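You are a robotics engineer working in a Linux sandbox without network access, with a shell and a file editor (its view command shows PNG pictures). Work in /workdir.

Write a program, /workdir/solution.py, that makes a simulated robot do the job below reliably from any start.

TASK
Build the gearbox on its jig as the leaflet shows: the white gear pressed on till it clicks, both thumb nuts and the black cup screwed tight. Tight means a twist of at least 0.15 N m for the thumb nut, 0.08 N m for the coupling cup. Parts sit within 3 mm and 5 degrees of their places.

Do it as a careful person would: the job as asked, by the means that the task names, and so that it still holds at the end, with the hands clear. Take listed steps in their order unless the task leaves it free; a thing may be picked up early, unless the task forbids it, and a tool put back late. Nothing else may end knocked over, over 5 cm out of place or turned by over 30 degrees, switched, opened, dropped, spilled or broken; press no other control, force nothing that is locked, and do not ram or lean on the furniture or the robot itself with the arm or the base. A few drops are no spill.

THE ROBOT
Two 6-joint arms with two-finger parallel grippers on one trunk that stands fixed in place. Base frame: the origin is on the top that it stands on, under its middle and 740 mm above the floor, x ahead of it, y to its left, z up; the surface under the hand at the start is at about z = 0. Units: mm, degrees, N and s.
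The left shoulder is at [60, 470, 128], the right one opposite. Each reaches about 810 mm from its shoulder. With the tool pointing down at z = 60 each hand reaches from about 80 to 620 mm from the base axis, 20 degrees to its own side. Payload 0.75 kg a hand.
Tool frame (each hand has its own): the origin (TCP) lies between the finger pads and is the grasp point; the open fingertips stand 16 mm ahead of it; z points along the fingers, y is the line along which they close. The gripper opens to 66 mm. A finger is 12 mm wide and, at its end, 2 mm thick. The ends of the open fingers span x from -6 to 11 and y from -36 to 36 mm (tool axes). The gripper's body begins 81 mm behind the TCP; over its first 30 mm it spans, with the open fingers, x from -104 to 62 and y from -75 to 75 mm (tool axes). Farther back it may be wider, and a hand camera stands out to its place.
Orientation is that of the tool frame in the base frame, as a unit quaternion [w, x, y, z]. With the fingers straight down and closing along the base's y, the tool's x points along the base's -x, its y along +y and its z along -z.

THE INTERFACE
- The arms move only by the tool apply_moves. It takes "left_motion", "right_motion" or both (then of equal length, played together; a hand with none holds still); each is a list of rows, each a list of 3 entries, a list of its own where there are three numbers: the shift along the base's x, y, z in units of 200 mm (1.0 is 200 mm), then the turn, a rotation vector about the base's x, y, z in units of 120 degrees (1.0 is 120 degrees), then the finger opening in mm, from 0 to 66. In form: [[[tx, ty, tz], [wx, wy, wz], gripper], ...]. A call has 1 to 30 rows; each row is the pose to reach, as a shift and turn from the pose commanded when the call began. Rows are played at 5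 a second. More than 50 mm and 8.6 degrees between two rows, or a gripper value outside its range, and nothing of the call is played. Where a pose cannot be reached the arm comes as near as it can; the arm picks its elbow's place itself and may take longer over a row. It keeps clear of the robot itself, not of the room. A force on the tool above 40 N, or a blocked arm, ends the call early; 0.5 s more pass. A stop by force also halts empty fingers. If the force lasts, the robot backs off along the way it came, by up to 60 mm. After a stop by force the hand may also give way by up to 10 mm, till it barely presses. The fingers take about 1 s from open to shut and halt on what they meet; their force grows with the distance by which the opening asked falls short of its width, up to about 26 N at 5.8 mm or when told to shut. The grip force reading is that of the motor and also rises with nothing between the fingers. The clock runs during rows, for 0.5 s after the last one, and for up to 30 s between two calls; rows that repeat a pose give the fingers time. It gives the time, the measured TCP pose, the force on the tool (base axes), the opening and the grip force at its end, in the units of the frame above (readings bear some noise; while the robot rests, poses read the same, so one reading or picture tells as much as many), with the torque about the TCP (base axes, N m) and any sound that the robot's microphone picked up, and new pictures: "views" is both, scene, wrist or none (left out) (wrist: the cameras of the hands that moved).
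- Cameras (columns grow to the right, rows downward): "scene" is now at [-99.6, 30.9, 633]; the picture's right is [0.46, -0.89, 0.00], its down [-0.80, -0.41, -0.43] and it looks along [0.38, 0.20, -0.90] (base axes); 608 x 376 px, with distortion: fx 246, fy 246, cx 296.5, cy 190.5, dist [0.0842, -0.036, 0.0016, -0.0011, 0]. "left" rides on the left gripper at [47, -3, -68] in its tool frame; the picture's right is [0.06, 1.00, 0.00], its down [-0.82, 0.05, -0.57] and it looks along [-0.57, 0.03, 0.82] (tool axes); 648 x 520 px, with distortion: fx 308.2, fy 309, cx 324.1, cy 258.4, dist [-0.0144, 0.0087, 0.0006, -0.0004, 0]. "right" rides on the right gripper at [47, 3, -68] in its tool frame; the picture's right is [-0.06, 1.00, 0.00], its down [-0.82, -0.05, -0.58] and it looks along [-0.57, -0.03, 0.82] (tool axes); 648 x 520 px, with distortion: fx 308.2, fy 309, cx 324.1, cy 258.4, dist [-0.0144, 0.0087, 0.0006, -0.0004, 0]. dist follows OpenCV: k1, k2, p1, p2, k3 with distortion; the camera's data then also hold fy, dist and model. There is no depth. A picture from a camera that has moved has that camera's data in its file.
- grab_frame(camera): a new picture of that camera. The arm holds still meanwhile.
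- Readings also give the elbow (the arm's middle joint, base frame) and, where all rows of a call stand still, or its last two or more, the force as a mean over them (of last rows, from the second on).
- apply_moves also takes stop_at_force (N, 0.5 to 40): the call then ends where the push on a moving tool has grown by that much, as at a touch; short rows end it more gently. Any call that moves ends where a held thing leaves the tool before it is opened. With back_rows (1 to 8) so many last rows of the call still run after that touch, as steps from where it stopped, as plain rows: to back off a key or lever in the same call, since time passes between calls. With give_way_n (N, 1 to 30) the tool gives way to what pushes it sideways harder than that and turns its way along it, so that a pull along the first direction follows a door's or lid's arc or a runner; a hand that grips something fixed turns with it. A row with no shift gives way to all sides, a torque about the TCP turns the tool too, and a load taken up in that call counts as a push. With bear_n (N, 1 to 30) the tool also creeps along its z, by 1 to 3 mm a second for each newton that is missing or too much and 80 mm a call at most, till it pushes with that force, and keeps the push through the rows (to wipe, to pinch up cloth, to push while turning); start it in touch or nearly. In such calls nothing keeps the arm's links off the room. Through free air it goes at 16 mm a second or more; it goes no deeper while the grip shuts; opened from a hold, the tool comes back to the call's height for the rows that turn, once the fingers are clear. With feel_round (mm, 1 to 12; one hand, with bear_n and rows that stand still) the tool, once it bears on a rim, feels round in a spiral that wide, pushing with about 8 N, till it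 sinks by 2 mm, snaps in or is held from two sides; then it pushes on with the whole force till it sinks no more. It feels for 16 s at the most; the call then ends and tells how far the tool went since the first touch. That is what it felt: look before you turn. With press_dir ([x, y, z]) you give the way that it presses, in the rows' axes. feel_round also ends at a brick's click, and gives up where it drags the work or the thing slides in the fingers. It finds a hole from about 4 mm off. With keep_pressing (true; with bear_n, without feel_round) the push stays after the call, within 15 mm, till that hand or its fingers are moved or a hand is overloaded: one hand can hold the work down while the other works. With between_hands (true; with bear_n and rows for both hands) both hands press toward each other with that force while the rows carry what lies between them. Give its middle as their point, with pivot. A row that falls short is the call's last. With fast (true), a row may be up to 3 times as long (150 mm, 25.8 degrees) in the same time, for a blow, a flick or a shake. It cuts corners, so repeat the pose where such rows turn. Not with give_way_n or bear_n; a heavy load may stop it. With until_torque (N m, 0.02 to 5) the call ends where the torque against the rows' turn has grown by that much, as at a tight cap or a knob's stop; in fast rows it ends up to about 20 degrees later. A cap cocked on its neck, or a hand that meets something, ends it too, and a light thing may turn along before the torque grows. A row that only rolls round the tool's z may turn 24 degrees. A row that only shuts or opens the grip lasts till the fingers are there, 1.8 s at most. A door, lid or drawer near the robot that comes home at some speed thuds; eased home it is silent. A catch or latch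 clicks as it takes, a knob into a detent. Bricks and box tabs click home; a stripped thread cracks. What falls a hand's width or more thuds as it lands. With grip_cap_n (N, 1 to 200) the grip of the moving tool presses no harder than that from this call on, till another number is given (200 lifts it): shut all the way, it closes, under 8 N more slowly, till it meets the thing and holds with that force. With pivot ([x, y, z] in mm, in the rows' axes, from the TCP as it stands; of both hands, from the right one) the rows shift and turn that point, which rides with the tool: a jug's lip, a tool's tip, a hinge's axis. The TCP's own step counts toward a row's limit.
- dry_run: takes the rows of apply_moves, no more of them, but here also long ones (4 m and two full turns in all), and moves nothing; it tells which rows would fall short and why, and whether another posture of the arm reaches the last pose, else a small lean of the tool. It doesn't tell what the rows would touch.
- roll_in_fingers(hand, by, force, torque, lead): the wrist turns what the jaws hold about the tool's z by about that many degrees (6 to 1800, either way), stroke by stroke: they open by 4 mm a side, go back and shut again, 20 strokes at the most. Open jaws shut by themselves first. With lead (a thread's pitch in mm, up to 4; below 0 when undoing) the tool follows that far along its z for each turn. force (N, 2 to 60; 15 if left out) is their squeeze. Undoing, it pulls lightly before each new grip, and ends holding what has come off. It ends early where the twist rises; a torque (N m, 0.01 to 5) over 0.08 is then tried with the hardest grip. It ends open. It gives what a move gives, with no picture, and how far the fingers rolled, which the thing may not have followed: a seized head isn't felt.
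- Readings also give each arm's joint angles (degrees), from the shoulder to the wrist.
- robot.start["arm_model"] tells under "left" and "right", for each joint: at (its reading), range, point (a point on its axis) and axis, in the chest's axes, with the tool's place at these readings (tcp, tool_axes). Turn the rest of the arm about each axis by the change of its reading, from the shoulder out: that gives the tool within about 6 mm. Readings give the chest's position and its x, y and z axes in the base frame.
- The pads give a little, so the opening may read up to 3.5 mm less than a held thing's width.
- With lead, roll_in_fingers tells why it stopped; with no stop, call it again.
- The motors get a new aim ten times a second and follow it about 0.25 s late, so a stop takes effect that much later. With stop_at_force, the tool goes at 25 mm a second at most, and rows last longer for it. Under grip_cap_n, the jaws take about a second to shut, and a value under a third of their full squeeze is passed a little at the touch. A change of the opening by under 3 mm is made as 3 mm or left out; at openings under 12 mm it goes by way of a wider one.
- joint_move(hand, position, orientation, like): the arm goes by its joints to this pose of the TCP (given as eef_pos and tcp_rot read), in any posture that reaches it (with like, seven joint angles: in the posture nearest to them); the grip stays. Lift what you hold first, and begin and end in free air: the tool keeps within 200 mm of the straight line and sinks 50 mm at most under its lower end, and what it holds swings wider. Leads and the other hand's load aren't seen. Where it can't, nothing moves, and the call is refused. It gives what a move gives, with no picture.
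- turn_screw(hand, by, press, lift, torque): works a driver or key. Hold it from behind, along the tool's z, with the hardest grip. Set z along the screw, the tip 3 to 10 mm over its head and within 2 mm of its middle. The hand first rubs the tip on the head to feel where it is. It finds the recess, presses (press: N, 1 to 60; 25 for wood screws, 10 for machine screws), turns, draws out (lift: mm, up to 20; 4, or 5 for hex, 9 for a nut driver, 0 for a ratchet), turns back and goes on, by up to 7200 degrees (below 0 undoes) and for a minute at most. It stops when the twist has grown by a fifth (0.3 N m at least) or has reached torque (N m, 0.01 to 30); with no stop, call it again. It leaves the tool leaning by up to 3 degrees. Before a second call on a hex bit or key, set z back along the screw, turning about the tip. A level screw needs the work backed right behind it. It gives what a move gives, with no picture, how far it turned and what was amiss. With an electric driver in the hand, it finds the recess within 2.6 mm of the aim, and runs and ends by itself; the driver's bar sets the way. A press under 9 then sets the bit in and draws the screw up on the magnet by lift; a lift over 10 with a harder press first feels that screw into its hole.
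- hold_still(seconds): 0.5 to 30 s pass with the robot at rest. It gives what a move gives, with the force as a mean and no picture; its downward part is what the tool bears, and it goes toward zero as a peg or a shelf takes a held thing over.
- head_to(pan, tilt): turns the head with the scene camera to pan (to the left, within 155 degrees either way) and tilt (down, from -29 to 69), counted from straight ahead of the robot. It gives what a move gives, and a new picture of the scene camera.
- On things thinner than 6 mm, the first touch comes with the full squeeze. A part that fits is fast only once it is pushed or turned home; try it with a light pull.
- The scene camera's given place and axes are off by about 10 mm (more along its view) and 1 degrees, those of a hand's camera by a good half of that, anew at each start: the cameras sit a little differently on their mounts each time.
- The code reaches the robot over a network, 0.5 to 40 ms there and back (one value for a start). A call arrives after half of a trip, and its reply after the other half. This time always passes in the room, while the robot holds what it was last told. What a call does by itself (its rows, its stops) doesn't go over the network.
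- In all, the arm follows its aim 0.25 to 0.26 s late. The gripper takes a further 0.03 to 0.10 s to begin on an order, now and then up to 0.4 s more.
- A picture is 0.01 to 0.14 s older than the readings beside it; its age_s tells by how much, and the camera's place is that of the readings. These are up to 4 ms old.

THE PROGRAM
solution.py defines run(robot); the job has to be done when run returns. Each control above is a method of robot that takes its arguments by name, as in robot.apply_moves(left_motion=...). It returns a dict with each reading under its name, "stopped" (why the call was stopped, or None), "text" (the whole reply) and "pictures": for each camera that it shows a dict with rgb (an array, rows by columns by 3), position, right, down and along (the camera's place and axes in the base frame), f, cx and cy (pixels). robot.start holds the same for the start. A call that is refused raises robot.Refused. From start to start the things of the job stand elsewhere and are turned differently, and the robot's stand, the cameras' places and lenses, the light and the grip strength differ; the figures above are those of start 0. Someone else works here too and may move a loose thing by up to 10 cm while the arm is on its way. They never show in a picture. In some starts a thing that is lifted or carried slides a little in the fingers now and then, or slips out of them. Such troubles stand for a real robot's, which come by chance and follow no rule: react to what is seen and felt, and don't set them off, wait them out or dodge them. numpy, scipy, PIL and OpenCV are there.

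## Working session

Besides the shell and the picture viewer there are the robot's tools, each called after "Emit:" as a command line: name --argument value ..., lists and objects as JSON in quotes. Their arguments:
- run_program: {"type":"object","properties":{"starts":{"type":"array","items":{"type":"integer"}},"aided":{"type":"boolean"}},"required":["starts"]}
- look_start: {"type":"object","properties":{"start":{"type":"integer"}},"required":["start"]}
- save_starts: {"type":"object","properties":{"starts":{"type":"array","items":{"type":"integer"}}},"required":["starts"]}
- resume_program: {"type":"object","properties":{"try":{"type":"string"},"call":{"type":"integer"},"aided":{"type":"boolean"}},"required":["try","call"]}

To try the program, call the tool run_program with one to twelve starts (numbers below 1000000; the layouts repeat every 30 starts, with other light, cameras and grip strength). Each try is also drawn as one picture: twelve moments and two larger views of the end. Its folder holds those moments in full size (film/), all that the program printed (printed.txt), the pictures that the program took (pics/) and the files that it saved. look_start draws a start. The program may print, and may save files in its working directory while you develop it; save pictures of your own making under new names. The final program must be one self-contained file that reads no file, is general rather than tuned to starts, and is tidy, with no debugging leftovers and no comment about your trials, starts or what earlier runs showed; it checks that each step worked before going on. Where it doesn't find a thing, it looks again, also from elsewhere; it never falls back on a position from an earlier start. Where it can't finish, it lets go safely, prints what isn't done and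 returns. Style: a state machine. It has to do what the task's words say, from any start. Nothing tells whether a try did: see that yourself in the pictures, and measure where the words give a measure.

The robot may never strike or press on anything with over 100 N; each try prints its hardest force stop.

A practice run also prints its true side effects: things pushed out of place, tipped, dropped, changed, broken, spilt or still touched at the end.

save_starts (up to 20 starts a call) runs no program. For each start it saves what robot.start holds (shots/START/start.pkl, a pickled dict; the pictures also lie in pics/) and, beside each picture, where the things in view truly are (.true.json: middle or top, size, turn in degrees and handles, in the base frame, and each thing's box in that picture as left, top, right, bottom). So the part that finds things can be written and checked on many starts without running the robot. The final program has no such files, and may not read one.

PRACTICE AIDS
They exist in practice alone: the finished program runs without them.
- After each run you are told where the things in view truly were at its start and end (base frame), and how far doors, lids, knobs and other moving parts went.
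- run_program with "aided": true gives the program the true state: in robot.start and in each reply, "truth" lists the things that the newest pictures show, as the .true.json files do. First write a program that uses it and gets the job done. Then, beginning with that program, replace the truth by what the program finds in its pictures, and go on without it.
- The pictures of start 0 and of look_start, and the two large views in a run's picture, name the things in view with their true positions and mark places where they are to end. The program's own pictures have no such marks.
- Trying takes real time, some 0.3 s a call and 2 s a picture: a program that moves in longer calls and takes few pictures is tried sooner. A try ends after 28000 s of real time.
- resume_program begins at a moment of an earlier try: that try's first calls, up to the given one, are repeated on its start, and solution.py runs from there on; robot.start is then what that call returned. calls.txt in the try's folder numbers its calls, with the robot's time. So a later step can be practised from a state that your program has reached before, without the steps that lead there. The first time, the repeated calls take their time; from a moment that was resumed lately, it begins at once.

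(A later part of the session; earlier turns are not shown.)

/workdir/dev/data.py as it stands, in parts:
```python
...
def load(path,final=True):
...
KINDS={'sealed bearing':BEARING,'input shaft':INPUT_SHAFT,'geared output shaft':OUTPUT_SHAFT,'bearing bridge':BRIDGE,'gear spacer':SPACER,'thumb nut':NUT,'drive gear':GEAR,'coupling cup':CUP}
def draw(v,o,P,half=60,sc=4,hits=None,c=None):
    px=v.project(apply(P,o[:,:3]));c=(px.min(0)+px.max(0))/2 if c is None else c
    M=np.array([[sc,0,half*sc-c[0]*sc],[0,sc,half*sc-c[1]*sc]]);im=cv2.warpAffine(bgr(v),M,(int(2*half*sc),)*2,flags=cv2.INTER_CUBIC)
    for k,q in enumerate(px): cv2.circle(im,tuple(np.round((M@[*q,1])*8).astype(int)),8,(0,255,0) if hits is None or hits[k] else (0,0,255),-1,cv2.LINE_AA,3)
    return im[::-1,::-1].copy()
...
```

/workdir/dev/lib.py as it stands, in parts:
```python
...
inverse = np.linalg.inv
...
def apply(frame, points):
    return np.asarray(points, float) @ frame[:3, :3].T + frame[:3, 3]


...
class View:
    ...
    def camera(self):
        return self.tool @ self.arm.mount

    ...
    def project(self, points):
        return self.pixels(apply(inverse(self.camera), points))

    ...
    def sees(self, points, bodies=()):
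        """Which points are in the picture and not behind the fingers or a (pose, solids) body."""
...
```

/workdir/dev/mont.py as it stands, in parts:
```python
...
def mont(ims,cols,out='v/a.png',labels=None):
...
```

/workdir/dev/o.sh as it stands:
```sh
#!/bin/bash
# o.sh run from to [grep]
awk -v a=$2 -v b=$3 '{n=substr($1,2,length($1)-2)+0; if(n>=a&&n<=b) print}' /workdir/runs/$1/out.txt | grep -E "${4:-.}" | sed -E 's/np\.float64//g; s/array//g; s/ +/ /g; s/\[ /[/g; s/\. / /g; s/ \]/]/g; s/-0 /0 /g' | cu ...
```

```bash
cd /workdir && for s in 0 2 7 9 23; do d=runs/028_start$s; echo $s $(stat -c %y $d/out.txt | cut -c12-19) $(stat -c %y $(ls $d/pics/*.png | head -1) | cut -c12-19) $(stat -c %y $(ls $d/pics/*.png | tail -1) | cut -c12-19) $(ls $d/pics/*.png | wc -l) $(tail -1 $d/out.txt); done; head -3 runs/028_start0/calls.txt | cut -c1-200; dev/o.sh 028_start0 135 762 '##|close|held|over|scr|check|SETB|!!' | grep -v stroke | sed -E 's/(bearing|shaft|bridge|nut|spacer) \[[0-9 .-]*\] [0-9]+ [0-9.]+ \|/|/' | head -150
```

```text
0 04:44:25 00:00:00 00:00:00 171 [762] END 172.36
2 04:19:59 00:00:00 00:00:00 131 [355] END 464.59
7 04:06:39 00:00:00 00:00:00 52 [273] END 64.48
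9 04:30:54 00:00:00 00:00:00 99 [641] END 124.2
23 04:42:43 00:00:00 00:00:00 139 [673] END 143.05
1 2.4 s apply_moves
2 6.0 s apply_moves
3 6.7 s apply_moves
[136] ## check output shaft 327.3
[140] check [-0.38 0.74 0.57] 0.36 0.67 0.98 output | err [-0.5 -0.4 -0.5] tilt 0 [13.0, 70.0] 
[140] ## pick input shaft 332.9
[142] close [(([0.19, 0.2 , -0.05, -0.01, 0.07, 0 , 0.48]), (0.91))] input | err [-0.6 0 -0.1] tilt 0 [5.0, 81.0] 
[150] held 8.5 [0.13 0.09 -0.43 0.11 -0.01 0.01 -0.37] 0.76 0.76 input | err [-1.2 0.1 0.5] tilt 0 [25.0, 101.0] 
[150] ## fit input shaft 351.9
[153] held 8.5 [0.35 -0.1 -0.23 -0.05 -0.43 -0.06 1.59] 0.75 0.78 input | err [-0.2 0 1.1] tilt 0 [31.0, 107.0] 
[154] over 12.5 [-0.65 0.2 15.64 -0.2 -0.03 -66.23]
[156] scr [1.75 -1.55 12.05 0.05 -0.54 -66.06] [-0.4 0 5.9]
[157] scr [-0.26 -0.25 10.04 0.03 -0.52 -66.07] [0.2 -0.4 4.8]
[158] scr [0.95 0.38 1.05 0.09 -0.74 -65.84] [-1.5 2.7 5.8]
[160] ## check input shaft 385.0
[164] check [0.27 0.59 0.27] 0.5 0.82 0.91 input | err [0.5 -0.1 0.2] tilt 0 [13.0, 89.0] 
[164] ## pick bridge 391.4
[166] close [(([0.04, 0.12, 1.5 , -0.48, -0.18, -0.35, -0]), (0.8)), (([0.54, 3.82, 1.62, -0.61, 0 , -0.36, -0]), (0.7))] | err [0.4 0.3 -0.9] t
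[178] held 37.8 [-0.47 -0.01 0.16 -0.46 0.07 -0.02 0] 0.74 0.86 | err [1.4 0.5 -1.1] tilt 1 [13.0, 27.0] 
[178] ## fit bridge 420.5
[179] !! ['stopped in row 5 (left hand): the held thing left the tool; the commanded pose is now the measured one']
[179] SETBACK stopped in row 5 (left hand): the held thing left the tool; the commanded pose is now the measured one
[179] ## recover bridge 422.6
[181] ## search bridge 425.7
[189] ## pick bridge 445.2
[192] close [(([0.33, 0.69, 0.85, -0.5 , -0.23, -0.14, -0]), (0.8)), (([0.75, 4.44, 1.01, -0.69, 0.02, -0.18, -0]), (0.73))] | err [1 0.2 -0.9] 
[202] held 37.8 [0.23 -0.03 0.04 -0.19 0.16 0 -0] 0.74 0.86 | err [1.4 0.9 -1] tilt 0 [16.0, 29.0] 
[202] ## fit bridge 485.0
[205] held 37.8 [-0.14 0 0.1 -0.05 0.1 0.01 -0] 0.76 0.86 | err [0.4 0.8 -1.4] tilt 1 [96.0, 110.0] 
[208] over 43 [-0.21 0.24 44.94 -0.07 0.13 0.27]
[210] scr [1.92 -0.28 34.64 -0.19 -0.25 0.33] [-1.9 1.4 0.2]
[215] over 22.3 [0.23 0.12 23.75 0.07 -0.15 -0.06]
[217] scr [0.42 0.48 19.06 -0.09 -0.14 -0.01] [1.3 -0.3 3.3]
[218] scr [-0.19 0.48 14.55 -0.12 0.02 -0.01] [-0.4 0 3.9]
[219] scr [0.29 0.38 10.55 -0.16 0.01 0.02] [0.6 -1.2 3.8]
[221] ## check bridge 535.0
[225] check [-0.37 0.33 0.23] 0.49 0.67 0.82 | err [-0.3 0.2 -1.9] tilt 0 [46.0, 58.0] 
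[225] ## pick first thumb nut 541.1
[227] close [(([-0.56, -0.8 , 0.19, 0.01, -0.02, 0 , -0]), (0.85))] thumb | err [-0.1 0.3 -0.5] tilt 0 [0.0, 13.0] 
[235] held 23.0 [-0.23 0.09 -0.48 -0.21 -1.93 -0.01 -0] 0.66 0.97 thumb | err [0.2 -0.5 0.5] tilt 0 [20.0, 33.0] 
[235] ## fit first thumb nut 560.4
[238] held 23.0 [-0.16 0.08 0.16 -0.37 -0.61 -0.06 0] 0.79 0.97 thumb | err [-0.2 0.3 0.1] tilt 2 [73.0, 88.0] 
[241] over 14.3 [0.44 -0.38 16.67 -0.15 0.2 -29.66]
[243] scr [0.85 -0.45 8.58 -0.05 0.17 -29.32] [-1 0.5 5.4]
[245] ## check first thumb nut 583.1
[249] check [-0.01 -0.62 6.03] 1.62 0.9 1.0 thumb | err [0 -0.1 -0.6] tilt 0 [60.0, 73.0] 
[249] ## screw first thumb nut 588.5
[304] ## check first thumb nut 714.4
[308] check [-0.06 0.06 -0.01] 2.04 0.75 0.87 thumb | err [0 0.1 0.4] tilt 0 [54.0, 67.0] 
[308] ## pick second thumb nut 721.2
[310] close [(([0.97, -1.81, 0.19, -0.09, -0.14, 0 , -0]), (0.9))] thumb | err [-0.2 -0.8 -0.5] tilt 0 [0.0, 13.0] 
[317] held 22.5 [0.22 0.19 -0.07 0.04 2.78 0 -0] 0.43 0.95 thumb | err [-0.6 -0.1 -0.3] tilt 0 [21.0, 34.0] 
[317] ## fit second thumb nut 736.6
[321] held 22.5 [0.64 -0.09 0.38 0.04 -1.9 0 0] 0.71 0.94 thumb | err [0.3 0.1 1] tilt 0 [74.0, 87.0] 
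[326] over 14.3 [-0.57 0.68 15.65 0.12 0.36 -30.05]
[328] scr [0.12 -0.11 9.22 -0.24 -0.33 -29.82] [-5.1 5.1 2.7]
[330] ## check second thumb nut 766.9
[334] check [0.22 -0.06 5.76] 0.52 0.95 1.0 thumb | err [0.2 -0.6 -0.8] tilt 0 [60.0, 73.0] 
[334] ## screw second thumb nut 772.3
[394] ## check second thumb nut 906.0
[398] check [-0.36 0.07 0.18] 3.49 0.78 0.87 thumb | err [0 -0.3 0.6] tilt 0 [54.0, 67.0] 
[398] ## pick upper output bearing 911.8
[401] close [(([-0.01, -0.48, 0.08, 0.01, -0.01, 0 , -0]), (1.0))] | err [0.6 -0.5 -0] tilt 0 [0.0, 8.0] 
[412] held 25.0 [0.09 -0.01 -0.17 -0.06 -2.06 -0.05 -0] 0.99 1.0 | err [0.5 -0.2 -0] tilt 1 [19.0, 27.0] 
[412] ## fit upper output bearing 939.8
[416] held 25.0 [-0.25 0 0.21 -0.33 -0.69 -0.28 0] 0.97 1.0 | err [-0.2 -0.1 0.1] tilt 2 [76.0, 85.0] 
[418] over 16 [0.07 -0.52 18.02 -0.03 0.07 135.31]
[420] scr [1.88 0.39 15.58 -0.7 0.15 135.62] [4.9 -4.5 5.2]
[421] scr [0.53 -0.39 11.58 -1.05 0.35 135.71] [1.8 -0.7 3.6]
[422] scr [-0.54 -1.07 4.97 -1.17 0.31 135.48] [0.7 -1.4 3.4]
[423] scr [-0.21 1.15 3.49 -0.83 0.16 135.83] [2.7 -3.1 6.6]
[424] scr [-0.3 1.1 3.6 -0.7 0.05 135.62] [-3.2 3.3 4.9]
[425] scr [0.27 0.66 3.7 -0.71 0.11 135.95] [-3.7 3.3 0.9]
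[426] scr [0.88 0.2 3.6 -0.84 -0.08 136.11] [-0.6 2.1 3.6]
[427] scr [0.56 0.11 3.69 -0.79 -0.1 136.15] [-0.2 1.9 2.3]
[427] SETBACK the part doesn't go down
[427] ## recover upper output bearing 999.8
[428] ## set_down upper output bearing 1001.5
[434] ## pick upper output bearing 1014.5
[436] close [(([-0.38, 0.21, 0.09, -0.01, -0.15, 0 , -0]), (1.0))] | err [-0.6 -0.4 -0] tilt 0 [0.0, 8.0] 
[444] held 25.0 [-0.4 0 0.04 0.07 -0.5 -0.05 0] 0.97 1.0 | err [0 0 0.1] tilt 0 [19.0, 27.0] 
[444] ## fit upper output bearing 1031.0
[447] held 25.0 [-0.07 0.03 0.11 0.11 0.04 -0.08 0] 0.97 1.0 | err [0.1 0.3 0.1] tilt 1 [75.0, 84.0] 
[449] over 16 [-0.11 0.62 18 0.11 -0.02 120.7]
[451] scr [2.69 -2.85 15.84 -1.37 0.48 120.68] [3.9 -4.2 8.2]
[452] scr [-0.45 2.26 14.03 -1.02 0.27 121.18] [3.3 -1.9 4]
[453] scr [0.33 0.64 2.83 -0.79 0.13 121.45] [1 0.4 6.1]
[454] scr [0.28 0.41 2.94 -0.99 0.12 120.96] [-0.4 1 3.9]
[455] scr [-0.18 0.43 2.92 -0.82 0.15 120.96] [-3.6 3.8 1.6]
[456] scr [0.67 0.45 3.02 -0.9 0.03 121.11] [-3.9 3.5 4.1]
[457] scr [0.63 -0.7 3.44 -1.15 0.13 121.15] [-4.3 5.1 4.4]
[458] scr [-0.12 -0.1 3.12 -1.05 0.15 121.37] [2.4 -1.5 3]
[460] ## check upper output bearing 1092.9
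[464] check [0.24 0.17 2.05] 4.0 0.93 0.93 | err [0 0.1 -1.1] tilt 4 [55.0, 66.0] 
[464] ## pick upper output bearing 1098.5
[466] close [(([0.21, 0.14, 0.41, -0.19, -0.17, 0 , -0]), (0.95))] | err [0.2 0.3 -0.6] tilt 4 [55.0, 66.0] 
[474] held 25.2 [0.5 0.03 0.03 0.46 -1.4 0.16 0] 0.97 1.0 | err [0.1 0.2 -0.2] tilt 3 [75.0, 85.0] 
[474] ## fit upper output bearing 1116.3
[477] held 25.0 [0.05 -0.01 0.27 0.11 0.67 0.04 0] 0.99 1.0 | err [-0.5 0.2 -0.5] tilt 2 [75.0, 85.0] 
[481] over 16 [-0.21 -0.53 18.55 -0.02 -0.14 -15.73]
[483] scr [2.26 -0.65 13.31 -0.33 -0.78 -15.43] [-0.7 0.7 2.2]
[484] scr [-0.16 0.34 2.73 -0.38 -0.68 -15.31] [-0.6 0.1 2.8]
[485] scr [-0.43 0.8 1.63 -0.2 -0.69 -15.62] [-5.8 5.1 4.4]
[487] ## check upper output bearing 1152.0
[491] check [-0.07 0.41 -0.37] 0.92 0.94 0.91 | err [-0.1 0.2 -0.5] tilt 0 [54.0, 62.0] 
[491] ## pick upper input bearing 1157.6
[491] ## search upper input bearing 1157.6
[523] ## pick upper input bearing 1225.2
[525] close [(([-0.26, 0.69, 0.62, -0.28, -0.26, 0 , -0]), (1.0))] | err [0 0.7 0.4] tilt 0 [0.0, 8.0] 
[537] held 25.0 [-0.41 -0.08 0.22 -0.16 -0.88 -0.01 0] 0.96 1.0 | err [-0.1 -0.3 0.6] tilt 0 [16.0, 24.0] 
[537] ## fit upper input bearing 1266.4
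[540] held 25.0 [-0.07 0.04 0.06 0.06 0.15 0 0] 0.96 1.0 | err [-0.4 -0.4 -0.6] tilt 1 [97.0, 106.0] 
[545] over 35 [-0.84 0.38 37.24 0.04 0.33 0.31]
[547] scr [2.01 -0.68 31.65 -0.53 -0.49 0.58] [1.9 -2.5 3.3]
[548] scr [0.77 -1.33 26.44 -0.42 -0.34 0.08] [-2 0.4 3.5]
[553] over 19 [0.56 -0.22 21.45 -0.03 -0.06 0.82]
[555] scr [1.11 -0.27 10.64 0.14 -0.17 0.96] [-0.5 0.4 4.2]
[560] over 4 [-1.76 1.75 5.35 0.1 0.11 0.6]
[562] scr [1.71 -0.16 3.87 -0.29 -0.05 0.74] [-5.5 4.9 4.1]
[563] scr [0.3 0.13 3.05 -0.27 -0.03 1.25] [0.5 0.9 4]
[564] scr [0.31 -0.11 2.97 -0.4 -0.05 1.24] [3.7 -2.6 10.3]
[565] scr [-0.09 0.2 3.06 -0.41 -0.06 0.9] [-2.5 1.2 1.8]
[566] scr [1.43 0.49 3.65 -0.46 -0.12 1.1] [1.3 -0.2 2.8]
[566] SETBACK the part doesn't go down
[566] ## recover upper input bearing 1354.7
[567] ## fit upper input bearing 1356.4
[571] held 25.0 [0.09 0.02 0.02 -0.03 -3.42 -0.01 0] 0.96 1.0 | err [0.5 0.3 -0.7] tilt 2 [96.0, 105.0] 
[576] over 35 [0.71 -0.52 36.69 0.08 -0.22 0.57]
[578] scr [1.62 0.21 26.31 0.24 0.15 0.71] [0.1 0.1 3.6]
[582] over 19 [-0.2 0.09 21.71 0.05 0.2 0.59]
[584] scr [2.16 -0.85 11.61 -0.09 -0.39 1.04] [0 1.2 3.2]
[589] over 4 [-0.27 0.03 5.82 0.1 -0.22 0.57]
[591] scr [1.82 -0.42 3.22 -0.32 -0.45 0.79] [-1.2 1.5 4.8]
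[592] scr [0.62 0.11 2.82 -0.31 -0.45 0.6] [3.5 -2.1 4.3]
[593] scr [0.29 0.52 2.81 -0.24 -0.42 0.82] [-2.5 3.8 3.4]
[594] scr [-0.4 -0.62 3.12 -0.37 -0.42 0.83] [-2.2 1.5 1.1]
[595] scr [0.93 0.53 2.71 -0.51 -0.54 1.05] [2 -0.3 5.6]
[597] ## check upper input bearing 1442.3
[601] check [0.04 0.46 -0.55] 0.89 0.98 0.82 | err [0 0 -0.7] tilt 0 [54.0, 62.0] 
[601] ## pick spacer 1447.9
[603] close [(([-0.4 , 0.45, 0.35, -0.03, -0.19, 0 , -0]), (0.96))] | err [-0.3 -0.6 0.2] tilt 0 [0.0, 8.0] 
[610] held 15.2 [0.1 -0.16 -0.35 -0.3 -0.11 0.01 -0] 0.71 0.9 | err [0 -0.2 0] tilt 0 [20.0, 28.0] 
[610] ## fit spacer 1464.6
[613] held 15.2 [0.29 -0.05 -0.46 0.07 2.02 0 -0] 0.81 0.9 | err [-0.6 0.5 0.2] tilt 1 [96.0, 105.0] 
[616] over 27 [0.04 -0.18 28.9 0.06 -0.04 0.34]
[618] scr [1.17 0.42 20.4 -0.35 0 0.47] [-3.6 2.5 0.8]
[623] over 11 [-0.05 0.67 13.01 0.15 -0.07 0.56]
[625] scr [0.21 0.21 5.52 -0.13 -0.17 0.68] [-0.7 0.3 5.9]
[626] scr [-0.09 0.38 0.93 0.13 -0.11 0.39] [-2 2.2 4.3]
[628] ## check spacer 1508.9
[632] check [-0.21 0.09 0.37] 4.11 0.49 0.89 | err [-0.4 -0.2 0.3] tilt 0 [62.0, 70.0] 
[632] ## search spacer 1514.5
[673] ## pick spacer 1604.7
```

```bash
cd /workdir && sed -i 's/| cut -c1-170/| sed -E "s\/(bearing|output shaft|input shaft|bridge|thumb nut|spacer|white gear|cup) (\\[[0-9 .-]*\\])\/\\2\/; s\/[(),]\/\/g" | cut -c1-170/' dev/o.sh; echo S2; dev/o.sh 028_start2 100 175 | sed -n '/pick output/,$p' | head -30; echo S7;  dev/o.sh 028_start7 100 175 | sed -n '/pick output/,$p' | head -30; echo S9; dev/o.sh 028_start9 380 700 '##|plan|grasp|over|scr|check' | sed -n '/pick upper/,$p' | head -32; echo S23; dev/o.sh 028_start23 300 700 '##|plan|grasp|over|scr|check' | sed -n '/pick upper/,$p' | head -24
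```

```text
S2
[118] ## pick output shaft 284.1
[118] plan left [-51.85 560.87 -81.68 -21.73 1.11 2.79 -0] 25 [396 33 26.] 33 0.76 | err [-0.2 0.1 0.3] tilt 33 [-18.0 70.0] 
[120] close [[-0.9  -0.01 -0.23 -0.24 -0.59 -2.08 -3.62] 0.63] [395 33 26.] 32 1.0 | err [-1.3 0 0.1] tilt 33 [-18.0 70.0] 
[126] grasp [0.29 -0.05 -0.68 -0.16 0.02 0.19]
[129] held 8.8 [0.52 -0.01 -0.22 0.31 0.71 -0.78 1.5] 0.64 0.78 [393 35 41.] 34 1.0 | err [-1.7 -0.2 -0.1] tilt 33 [-4.0 85.0] 
[129] ## fit output shaft 302.8
[133] jig [-0.8 0.1 -0.17 0.03 0.08 -0.1] 0.77 0.29
[133] held 8.8 [-0.13 0.1 0.2 -0.28 -0.11 0.46 4.13] 0.64 0.76 [337 103 57.] 0 1.0 | err [0.5 0.7 -0.5] tilt 1 [29.0 87.0] 
[135] over 11 [0.24 0.35 13.09 -0.11 0.06 -57.53]
[136] dip [0.65 -0.14 11.38 0.06 0 -57.88] [-5.2 5.5 2.6]
[137] scr [2.55 -4.29 11.55 -0.64 -0.96 -57.56] [-0.1 1.4 4.8]
[138] scr [0.84 -0.43 10.86 -0.8 -1.1 -57.68] [0.8 -1.2 5.2]
[139] scr [0.34 -0.13 10.37 -0.57 -1.27 -58] [3.6 -3.3 6.2]
[140] scr [0.86 0.82 9.67 -0.63 -1.3 -57.49] [0.9 0.4 5.7]
[141] scr [0.4 0.83 4.86 -0.49 -1.36 -57.82] [1.6 -0.1 3.9]
[143] ## check output shaft 350.4
[145] jig [-0.4 0.07 -0.18 -0.03 0.15 0.01] 0.89 0.62
[147] jig [-0.09 0.06 -0.22 -0.13 0.01 0.07] 0.91 0.71
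[147] check [0.4 1.26 4.28] 0.11 0.27 0.98 [336 103 45.] 0 0.76 | err [-3.7 7.1 -1.8] tilt 24 [7.0 88.0] 
[147] ## search output shaft 356.6
[156] have [343 293 4.] 0 0.99 | err [0.4 -0.4 -0] tilt 0 [0.0 8.0] 
[156] have [412 343 43.] 0 0.85 | err [1.4 -0.6 -0.1] tilt 0 [5.0 81.0] 
[156] have [288 -195 4.] 0 0.91 | err [-0.8 -0.1 -2.3] tilt 0 [0.0 12.0] 
[156] have [327 188 20.] 124 0.52 | err [-12.8 92.1 -27.2] tilt 24 [7.0 88.0] 
[156] have [209 71 6.] 0 0.99 | err [-0.3 -0.1 -0.7] tilt 0 [0.0 13.0] 
[156] have [490 7 6.] 0 0.97 | err [1.4 0.3 -0.6] tilt 0 [0.0 13.0] 
[156] have [417 198 4.] 0 1.0 | err [0.2 -0.1 -0.2] tilt 0 [0.0 8.0] 
[156] have [419 105 4.] 0 0.88 | err [0.6 -0.2 -0.2] tilt 0 [0.0 8.0] 
[156] have [348 -53 4.] 0 1.0 | err [-0.1 -0.3 -0.8] tilt 0 [0.0 9.0] 
[156] have [235 175 14.] 0 0.96 | err [-1.2 0.6 -0.3] tilt 0 [0.0 28.0] 
S7
[106] ## pick output shaft 255.4
[106] plan left [-63.67 129.18 -77.95 -60 8.66 5 -0] 25 [115 358 28.] 0 0.86 | err [-1.4 -0.3 -0.9] tilt 0 [0.0 57.0] 
[108] close [[1.27 0.18 0.88 -0.34 -0.01 0  0.2] 0.78] [116 358 29.] 0 1.0 | err [-0.1 0 -0] tilt 0 [0.0 57.0] 
[115] grasp [-0.03 0.49 0.04 0.13 0.04 -0.24]
[118] held 8.9 [-3.64 -0.04 0.52 0.45 -6.83 0.57 -3.12] 0.42 0.66 [118 357 45.] 7 1.0 | err [0.4 -0.8 0.3] tilt 19 [6.0 84.0] 
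[118] ## fit output shaft 277.4
[123] jig [0.43 0.09 0.27 -0.13 0.17 0.04] 0.88 0.39
[123] held 8.9 [-3.86 -0.45 0.84 -0.6 -6.91 -0.41 -3.58] 0.44 0.66 [332 199 57.] 7 1.0 | err [-0.4 -0.8 -1.1] tilt 20 [19.0 97.0] 
[128] over 11 [0.04 0.22 13.04 -0.1 0.03 -29.77]
[129] dip [-0.17 0.38 11.95 -0.05 0.18 -29.79] [-4.8 6 -0.4]
[130] scr [2.47 -2.83 11.37 -0.7 -0.66 -29.57] [4.8 -4.9 6]
[131] scr [-3.92 -2.8 7.47 -0.85 -0.53 -29.93] [-0.4 -1.9 3.2]
[132] scr [-3.41 -2.33 6.96 -0.89 -0.56 -30.22] [2 -4.2 6.1]
[133] scr [-3.34 -2.33 6.97 -0.84 -0.63 -30.07] [0.2 -4.4 3.6]
[134] scr [-3.27 -2.3 6.96 -0.84 -0.61 -30.16] [1.2 -3.3 5.1]
[134] SETBACK the part doesn't go down
[134] ## recover output shaft 323.4
[135] ## fit output shaft 325.1
[139] jig [0.28 0.08 0.26 -0.11 0.19 0.08] 0.88 0.38
[139] held 8.9 [-4.54 -0.39 0.45 -0.68 -7.92 -0.54 -3.09] 0.44 0.66 [332 199 56.] 7 1.0 | err [0.2 -1 -1] tilt 22 [17.0 97.0] 
[140] over 11 [0.49 -0.26 13.26 -0.19 -0.14 -29.7]
[141] dip [0.27 0.02 13.06 -0.12 -0.11 -29.58] [0.9 0.2 3.4]
[142] scr [0.53 -2.5 7.8 -0.46 -0.86 -29.59] [-0.3 -2.2 3.8]
[143] scr [0.76 -2.61 6.79 -0.56 -0.93 -29.59] [-0.4 -0.2 3.2]
[144] scr [0.76 -2.61 6.79 -0.56 -0.93 -29.59] [0.1 0.3 3.8]
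[145] scr [0.8 -2.57 6.79 -0.52 -0.99 -29.57] [-0.2 -0.5 2.8]
[146] scr [0.94 -2.55 6.79 -0.49 -1.02 -29.59] [0.2 -1 4.1]
[146] SETBACK the part doesn't go down
[146] ## recover output shaft 355.9
[147] ## fit output shaft 357.7
S9
[408] ## pick upper output bearing 904.7
[408] plan left [-50.5 535.59 -110.02 -60 0 0 0] 41.5 [399 59 4.] 0 0.99 | err [0.1 -1.1 -0.1] tilt 0 [0.0 8.0] 
[417] grasp [0.36 0.28 -0.52 0.13 0.03 0.12]
[420] ## fit upper output bearing 928.2
[428] over 16 [-0.01 0.3 18.36 -0.07 0.05 0.66]
[430] scr [2.59 -2.36 15.71 -0.82 -0.85 1.11] [6 -7.8 7.6]
[431] scr [-0.29 0.56 5.58 -0.88 -1.04 1.35] [-2.6 2.9 3]
[432] scr [-0.63 0.85 3.43 -0.64 -0.9 1.33] [-2 4.1 3.6]
[433] scr [-0.14 0.06 3.35 -0.81 -0.77 1.18] [3.8 -4.1 9.1]
[434] scr [0.2 0.49 3.47 -0.67 -0.69 1.34] [-0.6 0.9 3.1]
[435] scr [-0.09 0.44 3.47 -0.53 -0.71 1.37] [-2.9 4.4 3.7]
[436] scr [0.81 0.2 3.56 -0.58 -0.81 1.76] [-3.5 4.4 3.1]
[438] ## check upper output bearing 990.0
[442] check [-0.22 1.06 2.25] 3.55 0.99 0.95 [324 149 60.] 4 0.99 | err [-0.1 -0.3 0.1] tilt 4 [55.0 65.0] 
[442] ## pick upper output bearing 995.6
[442] plan left [-21.1 261.97 -110.04 -30 0 0 0] 41.5 [302 377 4.] 0 0.98 | err [-0.5 0.1 -0.1] tilt 0 [0.0 8.0] 
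[448] grasp [0.32 -0.33 0.52 -0.19 0 -0.27]
[451] ## fit upper output bearing 1013.7
[455] over 16 [-0.47 0.52 17.92 -0.25 0.06 -59.03]
[457] scr [1.94 -2 15.99 -0.13 -0.93 -58.66] [3.7 -2.5 6]
[458] scr [0.68 -0.18 8.57 -0.22 -1.26 -58.55] [-1.6 2.8 5.2]
[463] over 4 [0.67 -0.16 6.84 -0.06 -0.12 -58.89]
[465] scr [-0.36 0.89 5.97 0.14 0.69 -58.67] [2.4 -1.9 3.8]
[466] scr [-0.39 0.77 5.88 0.13 0.76 -58.48] [-1.4 3 4.7]
[467] scr [-0.33 0.33 6 0.25 0.94 -58.6] [1.4 0.9 6.6]
[468] scr [0.19 -0.38 6.29 0.27 0.83 -58.36] [-1.2 2.1 1.4]
[469] scr [0.64 -0.1 5.96 0.29 0.71 -58.44] [1.1 1 7.5]
[469] ## recover upper output bearing 1078.0
[470] ## fit upper output bearing 1079.8
[477] over 16 [0.1 0 18.91 0.01 0.28 -58.91]
[479] scr [0.96 -0.24 7.92 -0.15 -0.66 -58.57] [-1.4 2 2.1]
[481] over 4 [0.56 0.34 6.8 0.2 -0.12 -58.68]
S23
[381] ## pick upper output bearing 841.0
[381] plan left [0.61 239.64 -109.92 0 0 0 0] 41.5 [297 473 4.] 0 1.0 | err [-0.5 0.3 -0] tilt 0 [0.0 8.0] 
[387] grasp [0.33 -0.55 0.46 -0.08 -0.21 -0.15]
[390] ## fit upper output bearing 858.9
[396] over 16 [-0.48 -0.39 18.21 -0.09 0.06 -60.33]
[398] scr [1.89 -0.92 8.05 -0.15 0.16 -60.13] [-0.4 0.6 4]
[403] over 4 [-0.37 0.33 5.67 -0.04 0.22 -60.36]
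[405] scr [0.48 -0.05 2.89 -0.14 -0.11 -60.66] [-1.2 0.8 7.1]
[406] scr [0.08 0.36 2.2 -0.09 -0.15 -60.4] [2 -0.4 1.9]
[408] ## check upper output bearing 905.8
[412] check [0.05 0.03 2.29] 4.41 1.0 0.96 [327 255 60.] 4 1.0 | err [-0.1 0.1 0.2] tilt 4 [55.0 66.0] 
[412] ## pick upper output bearing 911.4
[412] plan left [-44.54 533.33 -110.07 -90 0 0 0] 41.5 [440 99 4.] 0 1.0 | err [1.2 -1 -0.2] tilt 0 [0.0 8.0] 
[420] grasp [0.22 0.41 -0.81 0.08 -0.33 -0.01]
[423] ## fit upper output bearing 933.6
[432] over 16 [0.35 0.94 18.92 0.16 -0.12 29.7]
[434] scr [1.24 -0.25 14.87 -0.16 -0.18 30.05] [1.4 -0.1 4.1]
[435] scr [0.27 0.1 8.43 -0.3 -0.31 30.14] [1.9 -1.3 5.6]
[438] over 4 [0.4 0.1 7.12 0.02 -0.14 30.07]
[440] scr [-1.13 0.34 6.88 0.66 0.5 30.28] [-4.6 4.5 1.9]
[441] scr [-0.08 -0.43 6.69 0.66 0.35 30.14] [-4.7 4.4 6.4]
[442] scr [0.42 -0.45 6.56 0.61 0.34 30.26] [-4.1 4.1 3.8]
[443] scr [0.48 -0.18 6.57 0.57 0.37 30.67] [-0.8 1.1 5.7]
[444] scr [-0.18 -0.3 6.98 0.56 0.57 30.36] [4.6 -1.6 2.8]
```

```bash
cd /workdir && cat > dev/sf.py <<'E'
import sys;sys.path.insert(0,'dev')
from data import *
import lib
# sf.py cols size pad run:call[,call..] ...   (call ending in n: no overlay)
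cols,size,pad=map(int,sys.argv[1:4]);ims=[];lab=[];BYO={k.outline.__name__:k for k in KINDS.values()}
for a in sys.argv[4:]:
    run,calls=a.split(':');d=load(run if '_' in run else sorted(glob.glob(f'runs/*_start{run}'))[-1][5:])
    for c in calls.split(','):
        i=[k for k,v in enumerate(d['V']) if v.call+d.get('first',0)==int(c.rstrip('n'))][0];v=d['V'][i]
        if 'fits' in v.extra: n,Ps=v.extra['fits'][-1];P=Ps[-1]
        else: n,Ps=d['V'][i+1].extra['fits'][-1];P=Ps[0]
        k=BYO[n];o=k.outline(apply(inverse(P),v.camera[:3,3]));px=v.project(apply(P,k.corners));half=np.ptp(px,axis=0).max()/2+pad
        o=o[v.sees(apply(P,o[:,:3]),[(P,k.solids)])];print(a[:12],c,'axis',np.degrees(P[:2,2]))
        ims.append(draw(v,o[:0] if c.endswith('n') else o,P,half,size/2/half,c=(px.min(0)+px.max(0))/2)[:size,:size]);lab.append(run+':'+c)
mont(ims,cols,'v/a.png',lab)
E
python dev/sf.py 4 330 45 0:462n,464n,632 9:440n,442n 23:410n,412n 2:133,145n,147n 7:118,123
```

```text
0:462n,464n, 462n axis [-3.06  2.35]
0:462n,464n, 464n axis [-3.28  2.4 ]
0:462n,464n, 632 axis [-2.18  3.48]
9:440n,442n 440n axis [ 2.53 -2.42]
9:440n,442n 442n axis [ 2.41 -2.45]
23:410n,412n 410n axis [-2.59  3.58]
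23:410n,412n 412n axis [-2.79  3.53]
2:133,145n,1 133 axis [-0.23 -0.33]
2:133,145n,1 145n axis [0.06 0.09]
2:133,145n,1 147n axis [-0.08  0.2 ]
7:118,123 118 axis [-2.94  5.85]
7:118,123 123 axis [-0.58  6.79]
```

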